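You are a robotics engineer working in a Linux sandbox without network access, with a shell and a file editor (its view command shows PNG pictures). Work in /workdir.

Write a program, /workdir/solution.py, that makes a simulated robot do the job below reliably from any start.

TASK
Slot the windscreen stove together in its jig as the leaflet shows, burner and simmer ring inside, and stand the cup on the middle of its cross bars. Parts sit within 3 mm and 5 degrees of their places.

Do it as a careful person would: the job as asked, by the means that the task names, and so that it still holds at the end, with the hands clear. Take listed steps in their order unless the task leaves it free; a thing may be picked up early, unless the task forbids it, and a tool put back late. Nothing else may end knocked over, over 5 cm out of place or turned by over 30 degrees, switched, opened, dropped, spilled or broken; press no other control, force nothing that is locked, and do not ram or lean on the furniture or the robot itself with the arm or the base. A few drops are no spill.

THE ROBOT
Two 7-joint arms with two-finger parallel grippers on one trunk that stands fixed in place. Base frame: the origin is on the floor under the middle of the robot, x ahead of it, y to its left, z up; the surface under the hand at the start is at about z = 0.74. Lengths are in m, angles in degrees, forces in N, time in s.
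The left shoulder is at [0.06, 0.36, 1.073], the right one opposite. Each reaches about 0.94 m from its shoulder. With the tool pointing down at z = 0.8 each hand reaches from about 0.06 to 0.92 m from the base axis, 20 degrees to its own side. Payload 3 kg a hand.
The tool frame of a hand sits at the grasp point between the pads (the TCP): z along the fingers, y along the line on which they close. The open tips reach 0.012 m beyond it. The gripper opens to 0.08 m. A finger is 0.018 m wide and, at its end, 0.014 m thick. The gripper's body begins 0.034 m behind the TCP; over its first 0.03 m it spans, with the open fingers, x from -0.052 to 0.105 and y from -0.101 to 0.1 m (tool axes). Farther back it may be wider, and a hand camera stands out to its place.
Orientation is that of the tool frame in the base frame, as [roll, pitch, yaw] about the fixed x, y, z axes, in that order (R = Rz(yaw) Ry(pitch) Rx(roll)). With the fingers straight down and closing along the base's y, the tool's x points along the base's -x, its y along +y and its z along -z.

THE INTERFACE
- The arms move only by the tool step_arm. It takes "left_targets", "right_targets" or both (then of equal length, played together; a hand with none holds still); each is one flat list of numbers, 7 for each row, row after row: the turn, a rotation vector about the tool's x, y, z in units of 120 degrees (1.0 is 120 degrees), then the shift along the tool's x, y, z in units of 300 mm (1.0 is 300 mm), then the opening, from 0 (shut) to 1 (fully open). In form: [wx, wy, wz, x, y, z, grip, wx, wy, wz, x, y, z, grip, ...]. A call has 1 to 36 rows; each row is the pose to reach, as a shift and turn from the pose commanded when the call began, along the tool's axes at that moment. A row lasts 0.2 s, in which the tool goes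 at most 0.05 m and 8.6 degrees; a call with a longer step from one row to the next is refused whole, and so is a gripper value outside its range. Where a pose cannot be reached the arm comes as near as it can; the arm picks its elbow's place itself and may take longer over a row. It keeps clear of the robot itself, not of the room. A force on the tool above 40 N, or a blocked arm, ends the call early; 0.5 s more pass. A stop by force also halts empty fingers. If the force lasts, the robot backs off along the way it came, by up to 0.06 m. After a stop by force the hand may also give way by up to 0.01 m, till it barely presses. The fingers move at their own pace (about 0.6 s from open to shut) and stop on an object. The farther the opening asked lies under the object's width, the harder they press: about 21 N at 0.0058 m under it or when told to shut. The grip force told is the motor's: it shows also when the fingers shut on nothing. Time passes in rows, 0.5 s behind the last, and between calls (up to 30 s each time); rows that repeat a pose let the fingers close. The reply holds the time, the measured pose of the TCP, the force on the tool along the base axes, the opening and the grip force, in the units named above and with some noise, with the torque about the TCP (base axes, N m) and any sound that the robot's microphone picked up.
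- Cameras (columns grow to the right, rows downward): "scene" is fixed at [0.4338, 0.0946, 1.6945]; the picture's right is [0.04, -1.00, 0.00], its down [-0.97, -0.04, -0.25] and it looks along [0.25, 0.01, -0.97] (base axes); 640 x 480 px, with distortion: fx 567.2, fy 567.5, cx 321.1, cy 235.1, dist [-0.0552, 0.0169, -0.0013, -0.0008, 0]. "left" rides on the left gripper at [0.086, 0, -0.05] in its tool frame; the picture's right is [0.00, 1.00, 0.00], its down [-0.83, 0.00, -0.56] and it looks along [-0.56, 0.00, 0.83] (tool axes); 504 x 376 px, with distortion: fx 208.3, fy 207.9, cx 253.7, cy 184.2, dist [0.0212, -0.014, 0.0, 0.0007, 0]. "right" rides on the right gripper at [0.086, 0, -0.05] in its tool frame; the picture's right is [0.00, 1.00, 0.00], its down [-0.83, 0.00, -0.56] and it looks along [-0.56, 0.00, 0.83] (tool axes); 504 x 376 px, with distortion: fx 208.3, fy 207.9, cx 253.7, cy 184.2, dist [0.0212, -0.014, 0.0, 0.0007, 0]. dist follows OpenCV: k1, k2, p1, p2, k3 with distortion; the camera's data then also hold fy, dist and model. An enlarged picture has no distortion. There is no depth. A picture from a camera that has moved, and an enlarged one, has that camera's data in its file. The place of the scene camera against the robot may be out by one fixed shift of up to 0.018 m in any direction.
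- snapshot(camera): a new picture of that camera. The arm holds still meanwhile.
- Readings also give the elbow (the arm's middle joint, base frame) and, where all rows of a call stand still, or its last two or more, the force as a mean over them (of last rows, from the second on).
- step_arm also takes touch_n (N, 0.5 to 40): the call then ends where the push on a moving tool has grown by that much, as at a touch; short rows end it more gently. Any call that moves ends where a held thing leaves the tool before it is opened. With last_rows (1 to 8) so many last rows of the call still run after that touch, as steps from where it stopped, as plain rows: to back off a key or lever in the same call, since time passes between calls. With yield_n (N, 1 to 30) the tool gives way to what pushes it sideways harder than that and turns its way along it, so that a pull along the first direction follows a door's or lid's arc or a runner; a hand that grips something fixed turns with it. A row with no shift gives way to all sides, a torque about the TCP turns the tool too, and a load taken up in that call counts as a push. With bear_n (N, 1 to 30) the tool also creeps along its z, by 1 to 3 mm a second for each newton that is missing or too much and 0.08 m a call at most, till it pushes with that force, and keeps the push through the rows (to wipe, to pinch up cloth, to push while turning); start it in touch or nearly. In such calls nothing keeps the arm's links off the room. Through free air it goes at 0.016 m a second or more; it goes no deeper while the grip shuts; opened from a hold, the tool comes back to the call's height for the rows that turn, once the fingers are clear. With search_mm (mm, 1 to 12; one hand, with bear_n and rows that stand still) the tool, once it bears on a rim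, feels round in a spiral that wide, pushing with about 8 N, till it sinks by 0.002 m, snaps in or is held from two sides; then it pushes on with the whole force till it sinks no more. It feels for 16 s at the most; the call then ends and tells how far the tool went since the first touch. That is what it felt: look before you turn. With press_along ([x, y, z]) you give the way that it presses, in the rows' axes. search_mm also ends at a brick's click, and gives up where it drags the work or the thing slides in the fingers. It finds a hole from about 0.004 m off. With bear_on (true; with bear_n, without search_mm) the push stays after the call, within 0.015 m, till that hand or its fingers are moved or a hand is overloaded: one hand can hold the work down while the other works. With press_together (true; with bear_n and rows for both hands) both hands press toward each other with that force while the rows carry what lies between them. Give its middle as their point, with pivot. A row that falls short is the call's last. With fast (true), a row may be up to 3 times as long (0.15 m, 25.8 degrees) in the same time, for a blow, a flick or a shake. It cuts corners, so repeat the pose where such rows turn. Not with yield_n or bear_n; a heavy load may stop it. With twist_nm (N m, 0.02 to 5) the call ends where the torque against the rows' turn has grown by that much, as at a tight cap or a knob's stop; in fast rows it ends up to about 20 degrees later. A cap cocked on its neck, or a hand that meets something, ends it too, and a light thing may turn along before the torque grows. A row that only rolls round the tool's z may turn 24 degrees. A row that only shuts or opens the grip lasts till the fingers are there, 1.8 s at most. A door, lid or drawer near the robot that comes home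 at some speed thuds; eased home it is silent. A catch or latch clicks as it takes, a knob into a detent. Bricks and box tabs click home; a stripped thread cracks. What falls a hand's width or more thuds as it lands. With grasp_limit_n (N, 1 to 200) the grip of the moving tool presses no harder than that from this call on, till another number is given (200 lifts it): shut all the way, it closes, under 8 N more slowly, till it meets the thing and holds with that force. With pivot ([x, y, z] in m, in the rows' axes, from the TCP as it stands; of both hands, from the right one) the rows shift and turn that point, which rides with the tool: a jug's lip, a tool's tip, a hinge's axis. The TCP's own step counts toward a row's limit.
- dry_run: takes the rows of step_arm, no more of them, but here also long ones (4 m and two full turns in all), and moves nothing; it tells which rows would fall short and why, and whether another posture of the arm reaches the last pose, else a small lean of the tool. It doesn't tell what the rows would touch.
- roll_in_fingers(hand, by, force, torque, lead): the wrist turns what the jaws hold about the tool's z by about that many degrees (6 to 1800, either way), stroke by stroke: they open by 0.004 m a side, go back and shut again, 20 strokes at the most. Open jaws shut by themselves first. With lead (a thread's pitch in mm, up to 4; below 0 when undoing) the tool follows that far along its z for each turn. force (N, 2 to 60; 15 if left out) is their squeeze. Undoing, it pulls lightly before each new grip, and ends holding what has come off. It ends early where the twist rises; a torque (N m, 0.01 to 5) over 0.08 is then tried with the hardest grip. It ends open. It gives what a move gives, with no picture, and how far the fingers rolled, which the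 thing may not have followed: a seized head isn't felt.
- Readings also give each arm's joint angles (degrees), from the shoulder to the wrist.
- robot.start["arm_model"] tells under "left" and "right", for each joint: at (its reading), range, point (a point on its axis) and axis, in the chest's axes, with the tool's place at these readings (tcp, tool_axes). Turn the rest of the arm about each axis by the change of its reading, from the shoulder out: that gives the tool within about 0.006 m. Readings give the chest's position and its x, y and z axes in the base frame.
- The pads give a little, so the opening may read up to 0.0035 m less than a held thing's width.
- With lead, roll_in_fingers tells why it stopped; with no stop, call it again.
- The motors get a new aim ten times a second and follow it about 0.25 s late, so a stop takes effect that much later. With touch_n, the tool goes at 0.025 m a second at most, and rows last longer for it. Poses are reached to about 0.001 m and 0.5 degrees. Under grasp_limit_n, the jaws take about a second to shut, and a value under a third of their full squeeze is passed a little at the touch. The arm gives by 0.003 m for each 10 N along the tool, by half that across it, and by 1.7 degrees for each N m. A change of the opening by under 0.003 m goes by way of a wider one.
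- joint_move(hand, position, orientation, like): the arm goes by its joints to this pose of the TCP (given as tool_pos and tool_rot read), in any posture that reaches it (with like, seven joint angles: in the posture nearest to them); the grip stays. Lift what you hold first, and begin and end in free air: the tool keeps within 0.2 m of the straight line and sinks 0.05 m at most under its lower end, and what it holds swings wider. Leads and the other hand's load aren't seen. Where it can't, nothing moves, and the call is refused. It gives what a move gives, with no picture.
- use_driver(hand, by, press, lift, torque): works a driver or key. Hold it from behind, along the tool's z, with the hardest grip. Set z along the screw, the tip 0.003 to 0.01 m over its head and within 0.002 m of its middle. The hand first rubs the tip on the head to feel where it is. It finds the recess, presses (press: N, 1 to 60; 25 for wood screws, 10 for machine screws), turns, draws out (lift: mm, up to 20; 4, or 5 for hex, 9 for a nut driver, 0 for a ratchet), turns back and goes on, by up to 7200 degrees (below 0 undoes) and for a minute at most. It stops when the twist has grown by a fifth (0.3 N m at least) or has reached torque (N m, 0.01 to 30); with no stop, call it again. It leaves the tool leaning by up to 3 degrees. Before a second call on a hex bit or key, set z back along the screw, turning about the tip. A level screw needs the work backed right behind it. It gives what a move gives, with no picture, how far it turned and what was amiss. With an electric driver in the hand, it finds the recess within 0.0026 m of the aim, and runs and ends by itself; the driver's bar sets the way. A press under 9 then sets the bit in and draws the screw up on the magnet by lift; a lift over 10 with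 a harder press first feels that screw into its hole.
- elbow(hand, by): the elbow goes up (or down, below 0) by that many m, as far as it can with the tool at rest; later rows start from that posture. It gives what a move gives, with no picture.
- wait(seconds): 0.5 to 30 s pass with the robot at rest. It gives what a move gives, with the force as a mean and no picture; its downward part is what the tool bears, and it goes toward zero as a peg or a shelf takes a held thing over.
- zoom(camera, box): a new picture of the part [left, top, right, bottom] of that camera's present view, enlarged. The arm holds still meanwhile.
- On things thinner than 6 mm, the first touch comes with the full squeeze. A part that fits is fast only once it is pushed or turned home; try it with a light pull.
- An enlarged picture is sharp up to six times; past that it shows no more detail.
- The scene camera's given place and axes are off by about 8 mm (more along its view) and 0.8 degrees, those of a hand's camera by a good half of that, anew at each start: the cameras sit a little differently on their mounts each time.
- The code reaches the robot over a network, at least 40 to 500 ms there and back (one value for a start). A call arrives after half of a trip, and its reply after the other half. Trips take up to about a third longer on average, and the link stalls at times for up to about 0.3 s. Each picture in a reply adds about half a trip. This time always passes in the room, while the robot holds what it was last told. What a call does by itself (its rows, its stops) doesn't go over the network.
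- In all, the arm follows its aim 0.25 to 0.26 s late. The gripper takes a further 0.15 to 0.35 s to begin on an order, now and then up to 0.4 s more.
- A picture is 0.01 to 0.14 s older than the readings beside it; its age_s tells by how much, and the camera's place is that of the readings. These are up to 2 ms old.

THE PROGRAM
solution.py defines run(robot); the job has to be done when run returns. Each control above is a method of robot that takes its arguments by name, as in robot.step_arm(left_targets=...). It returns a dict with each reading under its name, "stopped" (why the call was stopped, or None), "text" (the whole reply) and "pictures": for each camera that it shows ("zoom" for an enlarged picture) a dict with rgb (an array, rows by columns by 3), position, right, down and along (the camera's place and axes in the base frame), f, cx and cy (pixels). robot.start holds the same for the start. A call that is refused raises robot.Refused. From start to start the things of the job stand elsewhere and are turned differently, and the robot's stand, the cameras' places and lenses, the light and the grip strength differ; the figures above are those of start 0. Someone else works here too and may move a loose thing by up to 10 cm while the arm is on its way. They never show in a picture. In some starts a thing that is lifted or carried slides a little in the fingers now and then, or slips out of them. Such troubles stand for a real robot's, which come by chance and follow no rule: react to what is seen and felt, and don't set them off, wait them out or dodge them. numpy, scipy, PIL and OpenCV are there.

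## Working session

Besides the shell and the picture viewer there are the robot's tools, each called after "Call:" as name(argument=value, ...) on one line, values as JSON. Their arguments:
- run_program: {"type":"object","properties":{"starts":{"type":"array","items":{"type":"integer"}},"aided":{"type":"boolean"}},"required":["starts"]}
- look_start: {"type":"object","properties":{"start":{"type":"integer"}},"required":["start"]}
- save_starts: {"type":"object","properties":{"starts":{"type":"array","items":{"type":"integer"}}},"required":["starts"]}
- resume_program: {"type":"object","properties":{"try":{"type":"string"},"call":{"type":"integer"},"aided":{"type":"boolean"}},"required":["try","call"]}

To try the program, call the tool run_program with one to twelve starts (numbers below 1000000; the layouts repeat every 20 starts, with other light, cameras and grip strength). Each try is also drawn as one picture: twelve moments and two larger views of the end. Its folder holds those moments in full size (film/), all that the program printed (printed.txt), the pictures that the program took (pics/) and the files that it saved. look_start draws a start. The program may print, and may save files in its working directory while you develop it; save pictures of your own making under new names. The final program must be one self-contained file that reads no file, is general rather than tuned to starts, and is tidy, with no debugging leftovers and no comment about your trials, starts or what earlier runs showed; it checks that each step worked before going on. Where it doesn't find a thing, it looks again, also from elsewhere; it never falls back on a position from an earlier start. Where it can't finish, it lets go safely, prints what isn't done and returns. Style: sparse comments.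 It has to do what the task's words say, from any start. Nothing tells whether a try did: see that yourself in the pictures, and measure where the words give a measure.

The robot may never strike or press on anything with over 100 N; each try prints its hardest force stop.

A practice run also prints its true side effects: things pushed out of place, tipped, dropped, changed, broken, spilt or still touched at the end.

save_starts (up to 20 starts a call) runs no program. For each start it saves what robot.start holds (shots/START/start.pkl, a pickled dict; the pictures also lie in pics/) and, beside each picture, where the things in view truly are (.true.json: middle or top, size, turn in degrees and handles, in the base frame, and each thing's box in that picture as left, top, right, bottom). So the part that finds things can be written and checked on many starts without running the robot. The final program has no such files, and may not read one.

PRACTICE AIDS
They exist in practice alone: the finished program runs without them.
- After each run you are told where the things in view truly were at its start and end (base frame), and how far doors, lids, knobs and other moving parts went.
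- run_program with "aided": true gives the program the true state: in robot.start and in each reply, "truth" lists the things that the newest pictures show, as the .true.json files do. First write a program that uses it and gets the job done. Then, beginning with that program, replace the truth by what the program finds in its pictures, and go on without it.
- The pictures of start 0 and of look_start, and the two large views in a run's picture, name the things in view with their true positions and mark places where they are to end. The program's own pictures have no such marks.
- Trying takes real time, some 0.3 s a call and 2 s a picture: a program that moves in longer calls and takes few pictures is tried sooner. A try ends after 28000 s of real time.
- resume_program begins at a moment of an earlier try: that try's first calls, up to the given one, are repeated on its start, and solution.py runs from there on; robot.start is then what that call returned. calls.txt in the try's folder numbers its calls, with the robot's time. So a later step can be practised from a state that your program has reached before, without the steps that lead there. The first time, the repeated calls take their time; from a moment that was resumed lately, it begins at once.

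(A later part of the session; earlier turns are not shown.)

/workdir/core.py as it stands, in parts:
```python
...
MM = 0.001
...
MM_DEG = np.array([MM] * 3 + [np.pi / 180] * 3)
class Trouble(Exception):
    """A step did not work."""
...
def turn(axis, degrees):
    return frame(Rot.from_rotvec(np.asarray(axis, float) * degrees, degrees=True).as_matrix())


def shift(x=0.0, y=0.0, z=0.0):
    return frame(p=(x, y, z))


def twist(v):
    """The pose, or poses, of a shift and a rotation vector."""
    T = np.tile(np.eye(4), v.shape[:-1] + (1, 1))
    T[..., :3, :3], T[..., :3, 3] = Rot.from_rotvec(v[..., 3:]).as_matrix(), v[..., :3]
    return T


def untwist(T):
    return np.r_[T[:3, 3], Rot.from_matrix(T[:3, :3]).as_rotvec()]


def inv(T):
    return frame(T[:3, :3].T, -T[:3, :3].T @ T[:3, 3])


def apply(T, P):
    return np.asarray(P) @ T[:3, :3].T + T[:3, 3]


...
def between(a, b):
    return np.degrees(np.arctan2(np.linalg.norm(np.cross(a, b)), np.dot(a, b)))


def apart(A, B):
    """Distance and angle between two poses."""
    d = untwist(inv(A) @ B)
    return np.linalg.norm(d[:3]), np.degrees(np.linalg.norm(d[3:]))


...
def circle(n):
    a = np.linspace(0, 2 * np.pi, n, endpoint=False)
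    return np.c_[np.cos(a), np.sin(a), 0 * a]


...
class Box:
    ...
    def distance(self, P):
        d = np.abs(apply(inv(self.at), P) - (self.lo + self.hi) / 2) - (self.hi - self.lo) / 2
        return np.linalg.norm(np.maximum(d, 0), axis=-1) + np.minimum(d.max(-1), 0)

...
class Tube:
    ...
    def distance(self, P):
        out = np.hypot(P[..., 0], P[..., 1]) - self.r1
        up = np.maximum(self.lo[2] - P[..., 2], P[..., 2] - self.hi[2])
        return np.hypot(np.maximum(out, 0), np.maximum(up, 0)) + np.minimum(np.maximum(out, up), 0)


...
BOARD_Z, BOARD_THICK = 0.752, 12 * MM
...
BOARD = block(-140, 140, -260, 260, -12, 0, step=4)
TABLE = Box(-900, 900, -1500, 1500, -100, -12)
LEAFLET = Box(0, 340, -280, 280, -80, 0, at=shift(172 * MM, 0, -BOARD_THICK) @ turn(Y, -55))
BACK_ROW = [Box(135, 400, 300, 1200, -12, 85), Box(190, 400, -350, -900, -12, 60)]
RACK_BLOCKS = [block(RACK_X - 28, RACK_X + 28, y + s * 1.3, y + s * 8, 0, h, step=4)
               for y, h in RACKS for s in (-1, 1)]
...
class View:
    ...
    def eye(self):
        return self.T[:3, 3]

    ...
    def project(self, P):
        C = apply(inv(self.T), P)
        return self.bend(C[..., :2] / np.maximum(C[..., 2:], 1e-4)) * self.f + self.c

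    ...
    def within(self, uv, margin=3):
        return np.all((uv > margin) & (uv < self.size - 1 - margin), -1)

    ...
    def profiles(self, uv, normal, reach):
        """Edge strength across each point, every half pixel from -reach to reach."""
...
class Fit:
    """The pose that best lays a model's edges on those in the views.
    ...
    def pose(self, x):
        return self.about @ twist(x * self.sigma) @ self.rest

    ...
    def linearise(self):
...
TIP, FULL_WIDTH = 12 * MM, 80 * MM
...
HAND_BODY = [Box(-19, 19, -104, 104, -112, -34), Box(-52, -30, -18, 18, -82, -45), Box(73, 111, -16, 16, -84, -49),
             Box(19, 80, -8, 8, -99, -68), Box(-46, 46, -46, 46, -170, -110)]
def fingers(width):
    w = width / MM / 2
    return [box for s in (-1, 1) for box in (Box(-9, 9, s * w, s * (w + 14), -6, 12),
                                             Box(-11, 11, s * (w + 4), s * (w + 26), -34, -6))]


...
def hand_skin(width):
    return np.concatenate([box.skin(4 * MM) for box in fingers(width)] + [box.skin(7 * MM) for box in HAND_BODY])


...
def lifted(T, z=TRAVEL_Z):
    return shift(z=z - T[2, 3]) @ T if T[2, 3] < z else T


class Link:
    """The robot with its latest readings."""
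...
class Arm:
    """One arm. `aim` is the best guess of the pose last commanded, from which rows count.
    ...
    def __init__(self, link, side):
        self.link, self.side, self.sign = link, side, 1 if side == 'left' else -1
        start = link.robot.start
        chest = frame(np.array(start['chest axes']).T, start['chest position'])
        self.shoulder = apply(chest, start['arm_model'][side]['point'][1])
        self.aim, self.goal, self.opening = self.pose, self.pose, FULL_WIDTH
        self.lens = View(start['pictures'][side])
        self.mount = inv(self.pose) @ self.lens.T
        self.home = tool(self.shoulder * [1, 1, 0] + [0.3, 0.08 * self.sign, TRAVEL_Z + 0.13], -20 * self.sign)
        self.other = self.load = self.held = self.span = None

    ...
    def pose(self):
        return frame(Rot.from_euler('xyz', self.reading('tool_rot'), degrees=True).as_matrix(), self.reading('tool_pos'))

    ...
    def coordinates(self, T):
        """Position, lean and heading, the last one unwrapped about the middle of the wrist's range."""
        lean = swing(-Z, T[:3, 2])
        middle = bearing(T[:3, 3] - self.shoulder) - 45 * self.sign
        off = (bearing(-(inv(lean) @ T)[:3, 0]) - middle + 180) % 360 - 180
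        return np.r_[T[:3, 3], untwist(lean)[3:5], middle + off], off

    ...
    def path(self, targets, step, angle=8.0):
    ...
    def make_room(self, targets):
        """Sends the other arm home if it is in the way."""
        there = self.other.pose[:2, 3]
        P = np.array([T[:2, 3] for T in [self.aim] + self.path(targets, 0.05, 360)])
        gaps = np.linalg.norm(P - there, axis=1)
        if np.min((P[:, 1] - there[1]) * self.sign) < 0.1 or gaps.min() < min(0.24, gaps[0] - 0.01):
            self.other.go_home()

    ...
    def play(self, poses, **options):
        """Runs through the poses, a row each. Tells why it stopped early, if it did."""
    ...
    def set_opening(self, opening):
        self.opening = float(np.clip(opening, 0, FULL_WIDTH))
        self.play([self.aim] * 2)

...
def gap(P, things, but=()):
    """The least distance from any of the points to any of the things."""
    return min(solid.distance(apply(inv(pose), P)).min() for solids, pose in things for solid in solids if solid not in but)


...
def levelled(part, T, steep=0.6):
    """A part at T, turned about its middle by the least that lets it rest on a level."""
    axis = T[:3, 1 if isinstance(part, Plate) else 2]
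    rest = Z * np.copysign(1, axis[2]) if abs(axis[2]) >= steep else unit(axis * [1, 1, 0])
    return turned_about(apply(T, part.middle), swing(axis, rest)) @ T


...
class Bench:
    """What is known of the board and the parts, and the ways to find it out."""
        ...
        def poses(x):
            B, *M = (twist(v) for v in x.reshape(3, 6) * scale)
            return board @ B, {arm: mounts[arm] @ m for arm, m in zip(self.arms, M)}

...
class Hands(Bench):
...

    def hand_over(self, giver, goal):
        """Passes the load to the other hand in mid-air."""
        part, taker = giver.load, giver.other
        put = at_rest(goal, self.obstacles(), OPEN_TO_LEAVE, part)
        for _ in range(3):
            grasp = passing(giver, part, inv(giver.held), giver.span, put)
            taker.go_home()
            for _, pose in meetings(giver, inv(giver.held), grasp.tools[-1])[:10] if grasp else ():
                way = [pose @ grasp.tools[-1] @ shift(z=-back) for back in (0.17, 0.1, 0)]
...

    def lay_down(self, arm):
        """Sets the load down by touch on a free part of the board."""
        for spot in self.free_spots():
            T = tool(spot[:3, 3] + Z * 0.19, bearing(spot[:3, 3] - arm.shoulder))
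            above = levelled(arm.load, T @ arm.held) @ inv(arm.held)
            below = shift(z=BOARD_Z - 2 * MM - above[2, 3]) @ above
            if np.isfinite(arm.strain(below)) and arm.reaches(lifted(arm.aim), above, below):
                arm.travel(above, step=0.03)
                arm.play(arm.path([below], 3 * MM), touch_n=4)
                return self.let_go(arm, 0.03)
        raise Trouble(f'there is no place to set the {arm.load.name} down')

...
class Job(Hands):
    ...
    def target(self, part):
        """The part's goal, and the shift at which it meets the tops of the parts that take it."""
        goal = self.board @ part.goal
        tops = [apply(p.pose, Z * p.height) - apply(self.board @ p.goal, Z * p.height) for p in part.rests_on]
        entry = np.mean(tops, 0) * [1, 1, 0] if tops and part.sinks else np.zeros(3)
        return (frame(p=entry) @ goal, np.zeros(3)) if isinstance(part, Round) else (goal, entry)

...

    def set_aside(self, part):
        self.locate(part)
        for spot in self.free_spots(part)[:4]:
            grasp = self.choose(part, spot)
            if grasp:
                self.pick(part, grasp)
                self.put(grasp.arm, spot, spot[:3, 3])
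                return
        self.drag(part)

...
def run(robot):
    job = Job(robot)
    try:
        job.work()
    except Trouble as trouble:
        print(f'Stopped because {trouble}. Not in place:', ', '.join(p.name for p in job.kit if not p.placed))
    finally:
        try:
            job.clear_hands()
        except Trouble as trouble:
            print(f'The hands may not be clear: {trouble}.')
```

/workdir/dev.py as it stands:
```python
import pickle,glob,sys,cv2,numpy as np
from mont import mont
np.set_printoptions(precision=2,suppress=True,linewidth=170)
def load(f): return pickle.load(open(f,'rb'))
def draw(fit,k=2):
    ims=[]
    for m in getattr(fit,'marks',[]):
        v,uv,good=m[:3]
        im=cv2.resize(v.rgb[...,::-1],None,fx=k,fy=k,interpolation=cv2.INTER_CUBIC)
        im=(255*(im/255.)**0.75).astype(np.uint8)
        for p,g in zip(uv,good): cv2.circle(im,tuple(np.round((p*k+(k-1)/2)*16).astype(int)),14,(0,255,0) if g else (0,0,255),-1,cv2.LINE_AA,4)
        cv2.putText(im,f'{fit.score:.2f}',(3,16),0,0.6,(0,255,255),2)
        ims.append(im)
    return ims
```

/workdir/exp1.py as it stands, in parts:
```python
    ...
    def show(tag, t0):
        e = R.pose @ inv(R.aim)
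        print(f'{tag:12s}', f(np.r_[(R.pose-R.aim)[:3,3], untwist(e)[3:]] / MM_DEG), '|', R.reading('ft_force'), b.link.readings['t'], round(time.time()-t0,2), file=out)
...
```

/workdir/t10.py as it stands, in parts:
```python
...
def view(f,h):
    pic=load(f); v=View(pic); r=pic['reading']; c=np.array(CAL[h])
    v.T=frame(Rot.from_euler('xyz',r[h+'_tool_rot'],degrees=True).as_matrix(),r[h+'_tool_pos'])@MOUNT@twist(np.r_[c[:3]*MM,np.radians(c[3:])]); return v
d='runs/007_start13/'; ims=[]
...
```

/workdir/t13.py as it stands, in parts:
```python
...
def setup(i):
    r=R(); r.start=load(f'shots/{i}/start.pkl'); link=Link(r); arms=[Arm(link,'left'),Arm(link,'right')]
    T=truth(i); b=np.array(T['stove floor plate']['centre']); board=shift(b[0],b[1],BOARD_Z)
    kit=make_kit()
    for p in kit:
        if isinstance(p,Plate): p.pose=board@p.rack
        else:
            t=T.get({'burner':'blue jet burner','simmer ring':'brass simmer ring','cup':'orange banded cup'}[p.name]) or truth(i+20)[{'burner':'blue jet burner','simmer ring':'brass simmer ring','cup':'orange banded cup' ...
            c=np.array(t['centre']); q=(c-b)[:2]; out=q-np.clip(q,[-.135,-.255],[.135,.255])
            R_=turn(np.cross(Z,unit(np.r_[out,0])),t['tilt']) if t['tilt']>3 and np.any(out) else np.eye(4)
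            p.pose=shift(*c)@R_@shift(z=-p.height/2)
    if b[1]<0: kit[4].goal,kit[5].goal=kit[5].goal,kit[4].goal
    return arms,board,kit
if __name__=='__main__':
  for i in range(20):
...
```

```bash
cd /workdir; cat > shim.py <<'EOF'


# ================================================================ dev shim
import pickle, time, traceback, sys, os, zlib
np.set_printoptions(precision=2, suppress=True, linewidth=220)
_LOG = open('log.txt', 'w'); _S = dict(n=0, fit=0, job=None, depth=0, t0=time.time(), search=0, drops={})
def log(*a):
    print(f"[{_S['n']:3d}]" + ' ' * _S['depth'], *a, file=_LOG, flush=True)
def _f(v): return '[' + ' '.join(f'{x:.1f}' for x in v) + ']'
def _rel(T):
    j = _S['job']; B = j.board if j and j.board is not None else np.eye(4)
    return _f(untwist(inv(B) @ T) / MM_DEG)
def _relp(p):
    return _f(apply(inv(_S['job'].board), p) / MM)
_call = Link.call
def _call2(self, name, **kw):
    r = _call(self, name, **kw); _S['n'] += 1
    if name == 'step_arm':
        side = 'left' if 'left_targets' in kw else 'right'
        opts = {k: v for k, v in kw.items() if 'targets' not in k}
        if r['stopped'] or (opts and np.linalg.norm(r[side + '_ft_force']) > 2.5) or 'sound' in r['text'] or 'short' in r['text']:
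            extra = [l for l in r['text'].split('\n') if not any(l.startswith(p) for p in ('left_', 'right_', 'chest', 't:', 'left joints', 'right joints'))]
            extra = [e.replace('the force on the tool changed by as much as was asked; the commanded pose now lies on the row\'s line, as far along as the tool got', 'touch') for e in extra]
            log(name, side, len(kw[side + '_targets']) // 7, opts, 'F', r[side + '_ft_force'], 'w', r[side + '_width'], 't', r['t'], extra)
    if name == 'dry_run' and 'short' in r['text']: log('dry', r['text'][:250])
    if 'truth' in r:
        for t in r['truth']:
            if 'tilt' in t and _S['n'] == 1: _S.setdefault('seen', set()).add((t['name'], tuple(t['centre']), t['tilt']))
            if 'tilt' in t and any(k in t['name'] for k in ('burner', 'ring', 'wall', 'bar', 'cup', 'floor')) and _S['n'] > 1:
                key = (t['name'], tuple(t['centre']), t['tilt'])
                if key not in _S.setdefault('seen', set()):
                    _S['seen'].add(key); log('   TRUTH', t['name'], _relp(t['centre']) if _S['job'].board is not None else t['centre'], t['tilt'], t['yaw'])
    return r
Link.call = _call2
def _dump(views):
    return [dict(rgb=v.rgb, T=v.T, f=v.f, c=v.c, dist=v.dist, tool=getattr(v, 'tool', None), side=getattr(getattr(v, 'arm', None), 'side', None),
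                 hands=[([(b.lo, b.hi) for b in s], T) for s, T in v.hands]) for v in views]
_fit = Fit.__init__
def _fit2(self, views, solids, start, sigma, about=None, others=()):
    _fit(self, views, solids, start, sigma, about, others)
    if sys._getframe(1).f_code.co_name == 'both_views': return
    q = sys._getframe(1).f_code.co_qualname
    _S['fit'] += 1; k = _S['fit']; who = q.split('.')[1 if '.' in q else 0]
    ims = []; per = []
    for v in views:
        im = cv2.resize(v.rgb[..., ::-1], None, fx=1.5, fy=1.5, interpolation=cv2.INTER_CUBIC)
        im = (255 * (im / 255.) ** 0.75).astype(np.uint8)
        for view, uv, normal, J, W in self.linearise():
            if view is v:
                G = v.profiles(uv, normal, 4)
                pk = G[:, 1:-1] * (G[:, 1:-1] >= G[:, :-2]) * (G[:, 1:-1] > G[:, 2:])
                good = pk[:, 5:10].max(1) > self.FAINT; per.append(f'{(good * W).sum() / max(W.sum(), 1e-9):.2f}/{len(W)}')
                for p, g in zip(uv, good):
                    cv2.circle(im, tuple(np.round((p * 1.5 + .25) * 16).astype(int)), 14, (0, 255, 0) if g else (0, 0, 255), -1, cv2.LINE_AA, 4)
        cv2.putText(im, f'{k} {who} {self.score:.2f}', (3, 16), 0, 0.6, (0, 255, 255), 2); ims.append(im)
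    cv2.imwrite(f'f{k:03d}.jpg', np.hstack(ims), [cv2.IMWRITE_JPEG_QUALITY, 80])
    j = _S['job']; part = next((i for i, p in enumerate(j.kit) if p.solids is solids), None)
    if _S.get('views') is not views:
        _S['views'] = views
        pickle.dump(dict(views=_dump(views), start=start, sigma=sigma, about=about, T=self.T, who=who, board=j.board,
                         part=part, poses=[p.pose for p in j.kit]), open(f'f{k:03d}.pkl', 'wb'))
    if who != 'calibrate' or self.score < 0.65:
        log(f'fit{k} {who} {self.score:.2f} m{self.merit:.0f}', *per, 'd', _f(self.x * self.sigma / MM_DEG), 'mid',
            _rel(self.T @ shift(*j.kit[part].middle)) if part is not None else _rel(self.T))
Fit.__init__ = _fit2
_search = search
def search(part, pool, views, things, backdrop=()):
    t = time.process_time(); r = _search(part, pool, views, things, backdrop); j = _S['job']; _S['search'] += 1
    pickle.dump(dict(views=_dump(views), board=j.board, part=j.kit.index(part), poses=[p.pose for p in j.kit], centre=pool[:, :3, 3].mean(0), n=len(pool), found=r),
                open(f"s{_S['search']:03d}.pkl", 'wb'))
    log('search', _S['search'], part.name, len(pool), f'{time.process_time() - t:.1f}s')
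    return r
def _wrap(cls, name, show=None, enter=True, args=None):
    f = getattr(cls, name)
    def g(self, *a, **k):
        if enter: log(name, *[x.name for x in a if isinstance(x, Part)], *(args(self, *a) if args else ()), 't', self.link.readings['t'], 'real', round(time.time() - _S['t0']))
        _S['depth'] += enter
        try: r = f(self, *a, **k)
        except Trouble as e:
            if not hasattr(e, 'told'): e.told = 1; log('TROUBLE', e)
            raise
        finally: _S['depth'] -= enter
        if show: log(name, '->', show(self, r, *a))
        return r
    setattr(cls, name, g)
for _n in ('build_in', 'set_aside', 'recover', 'hand_over', 'drag', 'lay_down'): _wrap(Job, _n)
_wrap(Job, 'study', lambda s, r, p, *a: r is not None and _rel(r @ shift(*p.middle)), args=lambda s, p, c, r, e=(): (_relp(c), r, len(e)))
_wrap(Job, 'calibrate', lambda s, r: (r, _f(untwist(s.board) / MM_DEG)), False)
def _grasp(g, p, pose):
    T = g.tools[0]; W = pose @ T
    return f"{g.arm.side} h{g.arm.coordinates(W)[0][5]:.0f} lean {between(-Z, W[:3, 2]):.0f} span {g.span / MM:.0f} n{len(g.tools)} tip {_f((apply(T, [0, 0, TIP]) - Z * p.height) / MM)} z {_f(T[:3, 2])} cost {g.cost:.1f}"
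_wrap(Job, 'choose', lambda s, g, p, goal, *a: g and _grasp(g, p, p.pose), False)
_wrap(Job, 'lower', lambda s, r, arm, place, *a: f'gap {r / MM:.2f} off {_f(untwist(inv(place) @ arm.pose @ arm.held) / MM_DEG)}', False)
_wrap(Job, 'grip', lambda s, r, arm, *a: f'{arm.side} width {arm.width / MM:.1f} of {arm.span / MM:.1f}', False)
_wrap(Job, 'suits', lambda s, r, arm, *a: r is not None, False)
_settle = Arm.settle
def _settle2(self, target, *a, **k):
    n = _S['n']; _settle(self, target, *a, **k)
    if _S['n'] - n > 1: log('settle', _S['n'] - n, _f(untwist(inv(target) @ self.pose) / MM_DEG))
Arm.settle = _settle2
_init = Job.__init__
def _init2(self, robot):
    _S['job'] = self; _init(self, robot)
    rng = np.random.default_rng(zlib.crc32(repr((robot.start['left_tool_pos'], DROP_SEED)).encode()))
    _S['drops'] = {self.kit[k].name: rng.uniform(0, 1) for k in rng.choice(DROP_FROM, DROPS, replace=False)}
    log('drops', _S['drops'])
Job.__init__ = _init2
_carry = Job.carry
def _carry2(self, arm, target):
    share = _S['drops'].pop(arm.load.name, None)
    if share is None: return _carry(self, arm, target)
    level = max(target[2, 3], BOARD_Z + 0.076 + 0.03 + arm.load.height)
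    stops = [lifted(arm.aim, level), lifted(target, level)]
    arm.make_room(stops); poses = arm.path(stops, 0.035)
    arm.play(poses[:max(2, int(share * DROP_FAR * len(poses)))])
    log('FORCED DROP', arm.load.name, 'at', _rel(arm.pose))
    arm.set_opening(arm.span + 0.012); arm.set_opening(0)
    raise Trouble('forced drop')
Job.carry = _carry2
_run = run
def run(robot):
    try: _run(robot)
    except Exception: log(traceback.format_exc()); print(traceback.format_exc()[-600:])
    j = _S['job']; log('END real', round(time.time() - _S['t0']), 'sim', j.link.readings['t'], 'setbacks', j.setbacks, [p.name for p in j.kit if not p.placed])
EOF
cat > build.sh <<'EOF'
#!/bin/bash
# build.sh [dev [DROPS [FROM [SEED [FAR]]]]]
cd /workdir
cat src/[a-z]_*.py > core.py
if [ "$1" = dev ]; then (cat core.py; echo "DROPS, DROP_FROM, DROP_SEED, DROP_FAR = ${2:-0}, ${3:-[0,1,2,3,4,5,6,7,8]}, ${4:-0}, ${5:-0.8}"; cat shim.py) > solution.py; else cp core.py solution.py; fi
EOF
cat > mock.py <<'EOF'
"""Kinematic stand-in for flow tests: python3 mock.py START [event=call ...]"""
import sys, core, time
from core import *
from t13 import setup, load
EV = dict(a.split('=') for a in sys.argv[2:])
class Refused(Exception): pass
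class Mock:
    Refused = Refused
    def __init__(s, i):
        s.start = load(f'shots/{i}/start.pkl'); arms, s.board, s.kit = setup(i)
        s.T = {a.side: a.pose for a in arms}; s.w = {a.side: .08 for a in arms}; s.held = {}; s.t = 0; s.n = 0; s.pics = 0; s.grabs = 0
        s.rng = np.random.default_rng(0)
    def reply(s, stopped=None):
        s.n += 1; r = dict(stopped=stopped, text='', t=s.t)
        for h, T in s.T.items():
            r.update({h + '_tool_pos': T[:3, 3] + s.rng.normal(size=3) * 2e-4, h + '_tool_rot': Rot.from_matrix(T[:3, :3]).as_euler('xyz', degrees=True), h + '_width': s.w[h], h + '_ft_force': [0, 0, 0], h + '_gripper_force': 0})
        return r
    def dry_run(s, **k): return dict(text='every row is in reach')
    def wait(s, seconds): return s.reply()
    def rest(s, p):
        T = levelled(p, p.pose, 0 if isinstance(p, Plate) else .6); x, y, _ = apply(inv(s.board) @ T, p.middle)
        z = BOARD_Z if abs(x) < .14 and abs(y) < .26 else .74
        p.pose = shift(z=z - apply(T, p.points)[:, 2].min()) @ T
    def step_arm(s, touch_n=None, bear_n=None, press_along=None, **k):
        key = next(x for x in k if 'targets' in x); h = key.split('_')[0]; rows = np.array(k[key]).reshape(-1, 7); T0 = last = s.T[h]
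        assert 1 <= len(rows) <= 36
        for i, r in enumerate(rows):
            T = T0 @ twist(np.r_[r[3:6] * .3, r[:3] * np.radians(120)]); d, a = apart(last, T); before, last = last, T
            assert d <= .0501 and a <= 8.61 and 0 <= r[6] <= 1, (d, a, r[6])
            s.t += max(.2, d / .025 if touch_n else 0); s.T[h] = T
            P = apply(T, hand_skin(round(s.w[h], 3)))
            if h in s.held: P = np.r_[P, apply(T @ s.held[h][1], s.held[h][0].points)]
            if bear_n:
                p = min(s.kit, key=lambda p: np.linalg.norm(p.centre - before[:3, 3])); p.pose = shift(*(T - before)[:2, 3]) @ p.pose
                if i == len(rows) - 1: s.rest(p)
                continue
            things = [([BOARD, TABLE, LEAFLET] + BACK_ROW + RACK_BLOCKS, s.board)] + [(p.solids, p.pose) for p in s.kit if not any(p is q[0] for q in s.held.values()) and (h not in s.held or not touch_n)]
            if h in s.held and not touch_n: P = P[:len(hand_skin(round(s.w[h], 3)))]
            o = 'left' if h == 'right' else 'right'
            things.append((HAND_BODY + fingers(s.w[o]), s.T[o]))
            near = [(q, pose) for q, pose in things if min(x.distance(apply(inv(pose), T[:3, 3])) for x in q) < .2]
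            g = gap(P[::2], near) if near else 1
            if g < -3e-4 and touch_n and (h not in s.held or g < -1.5e-3): s.T[h] = before if d < 2e-3 else T; return s.reply('touch')
            if g < -1e-3 and not touch_n and r[6] * .08 >= s.w[h] - 1e-3 - (h in s.held): print('   HIT', s.n, h, round(g / MM, 1))
            if h in s.held:
                p, rel, w = s.held[h]
                if o not in s.held or s.held[o][0] is not p: p.pose = T @ rel
                if r[6] * .08 > w:
                    del s.held[h]; s.w[h] = r[6] * .08
                    if o in s.held and s.held[o][0] is p: continue
                    if np.linalg.norm(p.centre - apply(s.board @ p.goal, p.middle)) < .004: p.pose = shift(z=(s.board @ p.goal)[2, 3] - p.pose[2, 3]) @ p.pose
                    else: s.rest(p)
                elif EV.get('drop') == str(s.grabs) and T[2, 3] > .87 and len(rows) > 4 and i:
                    del s.held[h]; s.w[h] = 0; EV.pop('drop'); xy = eval(EV.get('at', '(-.09,.15)'))
                    R = turn(Z, float(EV.get('yaw', 30))) @ turn(X, float(EV.get('roll', 90 if isinstance(p, Plate) else 0))) @ shift(*-p.middle)
                    z = 0 if abs(xy[0]) < .14 and abs(xy[1]) < .26 else -.012
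                    p.pose = s.board @ shift(*xy, z - apply(R, p.points)[:, 2].min()) @ R
                    return s.reply('the held thing left the tool')
            else:
                if r[6] == 0 and s.w[h] > 0:
                    s.w[h] = 0
                    for p in s.kit:
                        line = apply(inv(p.pose) @ T, [[x, y, z] for y in np.arange(-.04, .04, .0005) for z in (0, .006, .0115) for x in (-.008, 0, .008)])
                        hit = (np.min([q.distance(line) for q in p.solids], 0) < 4e-4).reshape(-1, 9).any(1)
                        if hit.any() and s.lastw > .003:
                            w = (np.ptp(np.nonzero(hit)[0]) - 1) * .0005; s.held[h] = (p, inv(T) @ p.pose, w); s.w[h] = w; s.grabs += 1
                else: s.w[h] = s.lastw = r[6] * .08
        s.t += .6
        return s.reply()
    def snapshot(s, camera): s.pics += 1; return dict(pictures={camera: dict(s.start['pictures'][camera])})
    def zoom(s, camera, box):
        s.pics += 1; assert 0 <= box[0] < box[2] <= 504 and 0 <= box[1] < box[3] <= 376, box
        p = dict(s.start['pictures'][camera]); k = 504 / (box[2] - box[0])
        p.update(f=p['f'] * k, fy=p['f'] * k, cx=(p['cx'] - box[0]) * k, cy=(p['cy'] - box[1]) * k, dist=None); return dict(pictures={'zoom': p})
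robot = Mock(int(sys.argv[1])); J = []
class FakeFit:
    def __init__(s, views, solids, start, sigma, about=None, others=()):
        s.views = views; s.count = 0; k = next((i for i, p in enumerate(J[0].kit) if p.solids is solids), None); s.covariance = np.eye(6) * 1e-8
        true = robot.board if k is None else robot.kit[k].pose; mid = np.zeros(3) if k is None else robot.kit[k].middle
        if k is not None:
            n = 2 if isinstance(robot.kit[k], Plate) else 360
            true = min((true @ turn(Z, 360 / n * i) for i in range(n)), key=lambda T: apart(T, start)[1])
        ok = np.linalg.norm(apply(true, mid) - apply(start, mid)) < 3.5 * MM * max(sigma[:3]) and apart(true, start)[1] < 3 * max(sigma[3:]) + .5
        ok = ok and any(v.within(v.project(apply(true, mid))) for v in views)
        s.T, s.score, s.merit = (true, .8, 50) if ok else (start, .1, -50)
core.Fit = FakeFit; core.paint_match = lambda *a, **k: 1.0
def fake_search(part, pool, views, things, backdrop=()):
    p = robot.kit[J[0].kit.index(part)]
    return [p.pose if np.linalg.norm(pool[:, :3, 3] - p.centre, axis=1).min() < .01 else pool[0] @ shift(*-part.middle)]
core.search = fake_search
def sightings(self, part, view):
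    p = robot.kit[self.kit.index(part)]
    return [(0, p.centre + [.005, .005, 0])] if view.within(view.project(p.centre)) else []
core.Bench.sightings = sightings
init = Job.__init__
def init2(self, r): J.append(self); init(self, r)
Job.__init__ = init2
ti = Trouble.__init__
Trouble.__init__ = lambda self, *a: (print('   trouble:', robot.n, *a), ti(self, *a))[1]
for name in ('set_aside', 'recover', 'hand_over', 'drag', 'lay_down'):
    def wrap(f, name=name):
        def g(s, *a):
            t = time.time(); print('  ', name, robot.n, *[x.name for x in a if isinstance(x, Part)]); r = f(s, *a); print('  ', name, 'done', f'{time.time() - t:.0f}s'); return r
        return g
    setattr(Job, name, wrap(getattr(Job, name)))
if __name__ == '__main__':
    t0 = time.time(); core.run(robot)
    print(sys.argv[1:], 'calls', robot.n, 'pics', robot.pics, 'sim', round(robot.t), 'real', round(time.time() - t0), 'off', [round(float(np.linalg.norm(p.centre - apply(robot.board @ q.goal, p.middle))) / MM, 1) for p, q in zip(robot.kit, J[0].kit)])
EOF
./build.sh dev; export OMP_NUM_THREADS=1; timeout 500 python3 mock.py 0 & timeout 500 python3 mock.py 9 drop=5 'at=(0.0,0.33)' > tmp/m9.txt 2>&1; wait; cat tmp/m9.txt
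```

```text
   trouble: 71 the simmer ring does not go in
   recover 71 simmer ring
   recover done 0s
   trouble: 95 the simmer ring does not go in
   recover 95 simmer ring
   lay_down 99
   lay_down done 0s
   recover done 1s
   trouble: 138 the simmer ring does not go in
   recover 138 simmer ring
   recover done 0s
   trouble: 162 the simmer ring does not go in
   recover 162 simmer ring
   lay_down 166
   lay_down done 0s
   recover done 1s
   trouble: 222 the first side wall does not go in
   recover 222 first side wall
   recover done 0s
   trouble: 246 the first side wall does not go in
   recover 246 first side wall
   lay_down 250
   lay_down done 0s
   recover done 1s
   trouble: 269 the fingers missed the first side wall
   recover 269 first side wall
   recover done 0s
   trouble: 282 the fingers missed the first side wall
   recover 282 first side wall
   recover done 0s
   drag 290 first side wall
   drag done 2s
   trouble: 302 the fingers missed the first side wall
   recover 302 first side wall
   recover done 0s
   trouble: 315 the fingers missed the first side wall
   recover 315 first side wall
   recover done 0s
   drag 323 first side wall
   drag done 2s
   trouble: 335 the fingers missed the first side wall
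   recover 335 first side wall
   recover done 0s
   trouble: 348 the fingers missed the first side wall
   recover 348 first side wall
   recover done 0s
   drag 356 first side wall
   drag done 2s
   trouble: 368 the fingers missed the first side wall
   recover 368 first side wall
   recover done 0s
   trouble: 381 the fingers missed the first side wall
   recover 381 first side wall
   recover done 0s
   drag 389 first side wall
   drag done 2s
   trouble: 401 the fingers missed the first side wall
   recover 401 first side wall
   recover done 0s
   trouble: 414 the fingers missed the first side wall
   recover 414 first side wall
   recover done 0s
   drag 422 first side wall
   drag done 2s
   trouble: 434 the fingers missed the first side wall
Stopped because the fingers missed the first side wall. Not in place: first side wall, second side wall, first end wall, second end wall, brass cross bar, red cross bar, cup
['0'] calls 438 pics 188 sim 1006 real 292 off [0.1, 0.0, 285.7, 137.8, 220.5, 160.1, 188.5, 234.6, 206.3]
   trouble: 71 the simmer ring does not go in
   recover 71 simmer ring
   recover done 0s
   trouble: 95 the simmer ring does not go in
   recover 95 simmer ring
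   lay_down 99
   lay_down done 0s
   recover done 1s
   trouble: 138 the simmer ring does not go in
   recover 138 simmer ring
   recover done 0s
   trouble: 162 the simmer ring does not go in
   recover 162 simmer ring
   lay_down 166
   lay_down done 0s
   recover done 1s
   trouble: 203 the left arm stopped: the held thing left the tool
   recover 203 first side wall
   recover done 6s
   trouble: 239 the fingers missed the first side wall
   recover 239 first side wall
   recover done 0s
   trouble: 252 the fingers missed the first side wall
   recover 252 first side wall
   recover done 0s
   drag 260 first side wall
   drag done 2s
   trouble: 272 the fingers missed the first side wall
   recover 272 first side wall
   recover done 0s
   trouble: 285 the fingers missed the first side wall
   recover 285 first side wall
   recover done 0s
   drag 293 first side wall
   drag done 2s
   trouble: 305 the fingers missed the first side wall
   recover 305 first side wall
   recover done 0s
   trouble: 318 the fingers missed the first side wall
   recover 318 first side wall
   recover done 0s
   drag 326 first side wall
   drag done 2s
   trouble: 338 the fingers missed the first side wall
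   recover 338 first side wall
   recover done 0s
   trouble: 351 the fingers missed the first side wall
   recover 351 first side wall
   recover done 0s
   drag 359 first side wall
   drag done 2s
   trouble: 371 the fingers missed the first side wall
   recover 371 first side wall
   recover done 0s
   trouble: 384 the fingers missed the first side wall
   recover 384 first side wall
   recover done 0s
   drag 392 first side wall
   drag done 2s
   trouble: 404 the fingers missed the first side wall
   recover 404 first side wall
   recover done 0s
   trouble: 417 the fingers missed the first side wall
Stopped because the fingers missed the first side wall. Not in place: first side wall, second side wall, first end wall, second end wall, brass cross bar, red cross bar, cup
['9', 'drop=5', 'at=(0.0,0.33)'] calls 421 pics 190 sim 1005 real 204 off [0.3, 0.2, 457.5, 137.8, 220.5, 160.1, 188.5, 234.6, 198.7]
```

```bash
cd /workdir; python3 - <<'EOF'
s=open('mock.py').read()
s=s.replace("""                if o not in s.held or s.held[o][0] is not p: p.pose = T @ rel
""","""                if o not in s.held or s.held[o][0] is not p: p.pose = T @ rel
                seat = apply(s.board @ p.goal, p.middle) - p.centre
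                if touch_n and np.linalg.norm(seat[:2]) < .004 and seat[2] > 3e-4: return s.reply('touch')
""")
s=s.replace("""s.w[h] = w; s.grabs += 1
""","""s.w[h] = w; s.grabs += 1
                    if EV.get('v'): print('   grip', h, s.w[h], apply(T, [0, 0, TIP]))
""")
open('mock.py','w').write(s)
EOF
export OMP_NUM_THREADS=1; timeout 500 python3 mock.py 0 & timeout 100 python3 -u mock.py 9 drop=5 'at=(0.0,0.33)' v=1 > tmp/m9.txt 2>&1; wait; cat tmp/m9.txt
```

```text
['0'] calls 143 pics 75 sim 318 real 19 off [0.5, 0.4, 0.3, 0.1, 0.2, 0.1, 0.3, 0.1, 0.1]
   grip right 0.0475 [0.77 0.01 0.76]
   grip left 0.0535 [0.58 0.41 0.74]
   grip left 0.0015 [0.7  0.16 0.79]
   grip left 0.0015 [0.7  0.21 0.79]
   grip left 0.0015 [0.71 0.26 0.79]
   trouble: 78 the left arm stopped: the held thing left the tool
   recover 78 first end wall
   recover done 2s
   grip left 0 [0.67 0.39 0.74]
   trouble: 105 the fingers missed the first end wall
   recover 105 first end wall
   recover done 1s
   grip left 0 [0.67 0.39 0.74]
   trouble: 122 the fingers missed the first end wall
   recover 122 first end wall
   recover done 1s
   drag 136 first end wall
   grip left 0 [0.58 0.43 0.91]
   drag done 2s
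   grip left 0 [0.62 0.38 0.74]
   trouble: 148 the fingers missed the first end wall
   recover 148 first end wall
   recover done 1s
   grip left 0 [0.62 0.38 0.74]
   trouble: 167 the fingers missed the first end wall
   recover 167 first end wall
   recover done 1s
   drag 181 first end wall
   grip left 0 [0.62 0.44 0.92]
   drag done 2s
   grip left 0 [0.62 0.39 0.74]
   trouble: 193 the fingers missed the first end wall
   recover 193 first end wall
   recover done 1s
   grip left 0 [0.62 0.4  0.74]
   trouble: 211 the fingers missed the first end wall
   recover 211 first end wall
   recover done 1s
```

```bash
cd /workdir; sed -i "s/print('   grip', h, s.w\[h\], apply(T, \[0, 0, TIP\]))/print('   grip', h, s.w[h], apply(T, [0, 0, TIP]) \/ MM, T[:3, 2], min((p.centre \/ MM for p in s.kit), key=lambda c: np.linalg.norm(c - T[:3, 3] \/ MM)))/" mock.py; export OMP_NUM_THREADS=1; timeout 50 python3 -u mock.py 9 drop=5 'at=(0.0,0.33)' v=1
```

```text
   grip right 0.0475 [774.97  11.91 759.84] [ 0.12  0.07 -0.99] [775.  12. 767.]
   grip left 0.0535 [575.96 412.7  744.52] [ 0.   -0.09 -1.  ] [576. 413. 748.]
   grip left 0.0015 [705.   159.91 788.21] [-0.  0. -1.] [705. 160. 784.]
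   grip left 0.0015 [704.99 209.96 788.05] [-0. -0. -1.] [705. 210. 784.]
   grip left 0.0015 [705.02 260.01 787.9 ] [-0.  0. -1.] [705. 260. 784.]
   trouble: 78 the left arm stopped: the held thing left the tool
   recover 78 first end wall
   recover done 2s
   grip left 0 [671.02 385.06 737.32] [-0. -0. -1.] [645. 370. 741.]
   trouble: 105 the fingers missed the first end wall
   recover 105 first end wall
   recover done 1s
   grip left 0 [671.09 385.2  737.16] [-0. -0. -1.] [645. 370. 741.]
   trouble: 122 the fingers missed the first end wall
   recover 122 first end wall
   recover done 1s
   drag 136 first end wall
   grip left 0 [577.73 426.54 914.96] [ 0.04 -0.03 -1.  ] [645. 370. 741.]
   drag done 2s
```

```bash
cd /workdir; sed -i "s/g = gap(P\[::2\], near)/g = gap(P, near)/" mock.py; export OMP_NUM_THREADS=1; (timeout 280 python3 -u mock.py 9 drop=5 'at=(0.0,0.33)' v=1; timeout 280 python3 -u mock.py 3 drop=7 'at=(-0.08,0.16)' yaw=80 v=1) > tmp/m1.txt 2>&1 & (timeout 280 python3 -u mock.py 4 drop=2 'at=(-0.09,-0.17)' roll=180 v=1;  timeout 280 python3 -u mock.py 5 drop=1 'at=(-0.09,-0.17)' roll=90 v=1) > tmp/m2.txt 2>&1; wait; cat tmp/m1.txt tmp/m2.txt
```

```text
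   grip right 0.0475 [774.97  11.91 759.84] [ 0.12  0.07 -0.99] [775.  12. 767.]
   grip left 0.0535 [575.96 412.7  744.52] [ 0.   -0.09 -1.  ] [576. 413. 748.]
   grip left 0.0015 [705.   159.91 788.21] [-0.  0. -1.] [705. 160. 784.]
   grip left 0.0015 [704.99 209.96 788.05] [-0. -0. -1.] [705. 210. 784.]
   grip left 0.0015 [705.02 260.01 787.9 ] [-0.  0. -1.] [705. 260. 784.]
   trouble: 78 the left arm stopped: the held thing left the tool
   recover 78 first end wall
   recover done 2s
   grip left 0.0635 [671.02 385.04 740.09] [-0. -0. -1.] [645. 370. 741.]
   hand_over 106
   grip right 0.002 [450.32  -7.17 970.82] [ 0.18  0.71 -0.68] [465.11   2.46 965.04]
   hand_over done 2s
   grip right 0.0015 [705.1  -80.08 788.16] [-0. -0. -1.] [705. -80. 784.]
   grip right 0.0015 [ 705.07 -130.05  762.57] [-0. -0. -1.] [ 705. -130.  764.]
   grip right 0.002 [ 689.21 -180.11  762.63] [-0.  0. -1.] [ 705. -180.  764.]
   grip right 0.059000000000000004 [475.19  -7.7  770.02] [-0.  0. -1.] [475.  -8. 771.]
['9', 'drop=5', 'at=(0.0,0.33)', 'v=1'] calls 181 pics 91 sim 404 real 38 off [0.2, 0.5, 0.4, 0.0, 0.4, 0.3, 0.3, 0.3, 0.1]
   grip right 0.0475 [ 519.22 -128.95  747.84] [ 0. -0. -1.] [ 519. -129.  755.]
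   grip left 0.054 [649.88 273.91 742.53] [ 0.07 -0.12 -0.99] [650. 274. 746.]
   grip left 0.0015 [739.01  59.98 788.17] [ 0.14  0.   -0.99] [755.  60. 784.]
   grip left 0.0015 [754.73 109.99 788.1 ] [ 0.14 -0.   -0.99] [755. 110. 784.]
   grip left 0.0015 [755.21 159.93 787.86] [-0.  0. -1.] [755. 160. 784.]
   grip right 0.0015 [ 754.98 -179.98  788.1 ] [-0. -0. -1.] [ 755. -180.  784.]
   grip right 0.0015 [ 755.12 -229.99  762.62] [ 0.  0. -1.] [ 755. -230.  764.]
   grip right 0.0015 [ 739.09 -279.95  762.41] [ 0. -0. -1.] [ 755. -280.  764.]
   grip right 0.059000000000000004 [540.62  -6.22 778.03] [ 0.39 -0.   -0.92] [540.  -6. 779.]
['3', 'drop=7', 'at=(-0.08,0.16)', 'yaw=80', 'v=1'] calls 144 pics 75 sim 310 real 25 off [0.4, 0.5, 0.2, 0.2, 0.1, 0.4, 0.5, 0.4, 0.3]
   grip right 0.0475 [ 829.22 -150.95  759.84] [ 0.13  0.04 -0.99] [ 829. -151.  767.]
   grip left 0.054 [667.88 234.91 742.53] [ 0.07 -0.12 -0.99] [668. 235. 746.]
   grip right 0.0015 [754.92  10.03 788.06] [ 0.14 -0.   -0.99] [755.  10. 784.]
   grip left 0.002 [755.03  59.79 787.93] [ 0.14 -0.   -0.99] [755.  60. 784.]
   grip left 0.0015 [755.02 110.01 787.9 ] [ 0.14 -0.   -0.99] [755. 110. 784.]
   grip right 0.002 [ 755.01 -230.12  788.15] [ 0. -0. -1.] [ 755. -230.  784.]
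   grip right 0.0015 [ 754.88 -279.95  762.45] [ 0. -0. -1.] [ 755. -280.  764.]
   grip right 0.002 [ 771.05 -330.13  762.46] [-0. -0. -1.] [ 755. -330.  764.]
   grip right 0.059000000000000004 [ 739.03 -429.03  769.86] [-0.  0. -1.] [ 739. -429.  771.]
['4', 'drop=2', 'at=(-0.09,-0.17)', 'roll=180', 'v=1'] calls 144 pics 75 sim 315 real 22 off [0.4, 0.5, 0.3, 0.0, 0.2, 0.2, 0.3, 0.2, 0.3]
   grip left 0.0475 [632.03 120.08 759.98] [ 0.1  -0.1  -0.99] [632. 120. 767.]
   grip left 0.0535 [602.5  214.91 753.78] [ 0.42  0.   -0.91] [601. 215. 757.]
   grip left 0.0015 [788.95 159.92 788.03] [ 0.14 -0.   -0.99] [805. 160. 784.]
   grip left 0.0015 [804.82 210.07 787.94] [ 0.14  0.   -0.99] [805. 210. 784.]
   grip left 0.0015 [805.11 259.94 788.08] [ 0.14  0.   -0.99] [805. 260. 784.]
   grip right 0.002 [789.19 -79.82 787.9 ] [ 0.14  0.   -0.99] [805. -80. 784.]
   grip right 0.002 [ 805.11 -130.12  762.57] [ 0.26  0.   -0.97] [ 805. -130.  764.]
   grip right 0.0015 [ 776.16 -180.    762.43] [ 0.14  0.   -0.99] [ 805. -180.  764.]
   grip right 0.0585 [ 782.07 -272.9   770.1 ] [ 0.18  0.18 -0.97] [ 782. -273.  771.]
['5', 'drop=1', 'at=(-0.09,-0.17)', 'roll=90', 'v=1'] calls 140 pics 75 sim 304 real 29 off [0.4, 0.6, 0.3, 0.3, 0.3, 0.4, 0.4, 0.3, 0.3]
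```

```bash
cd /workdir; sed -i "s/T\[2, 3\] > .87 and len(rows) > 4 and i/T[2, 3] > .83 and len(rows) > 4 and i and not touch_n/" mock.py; ./build.sh dev
```

```text
(no output)
```

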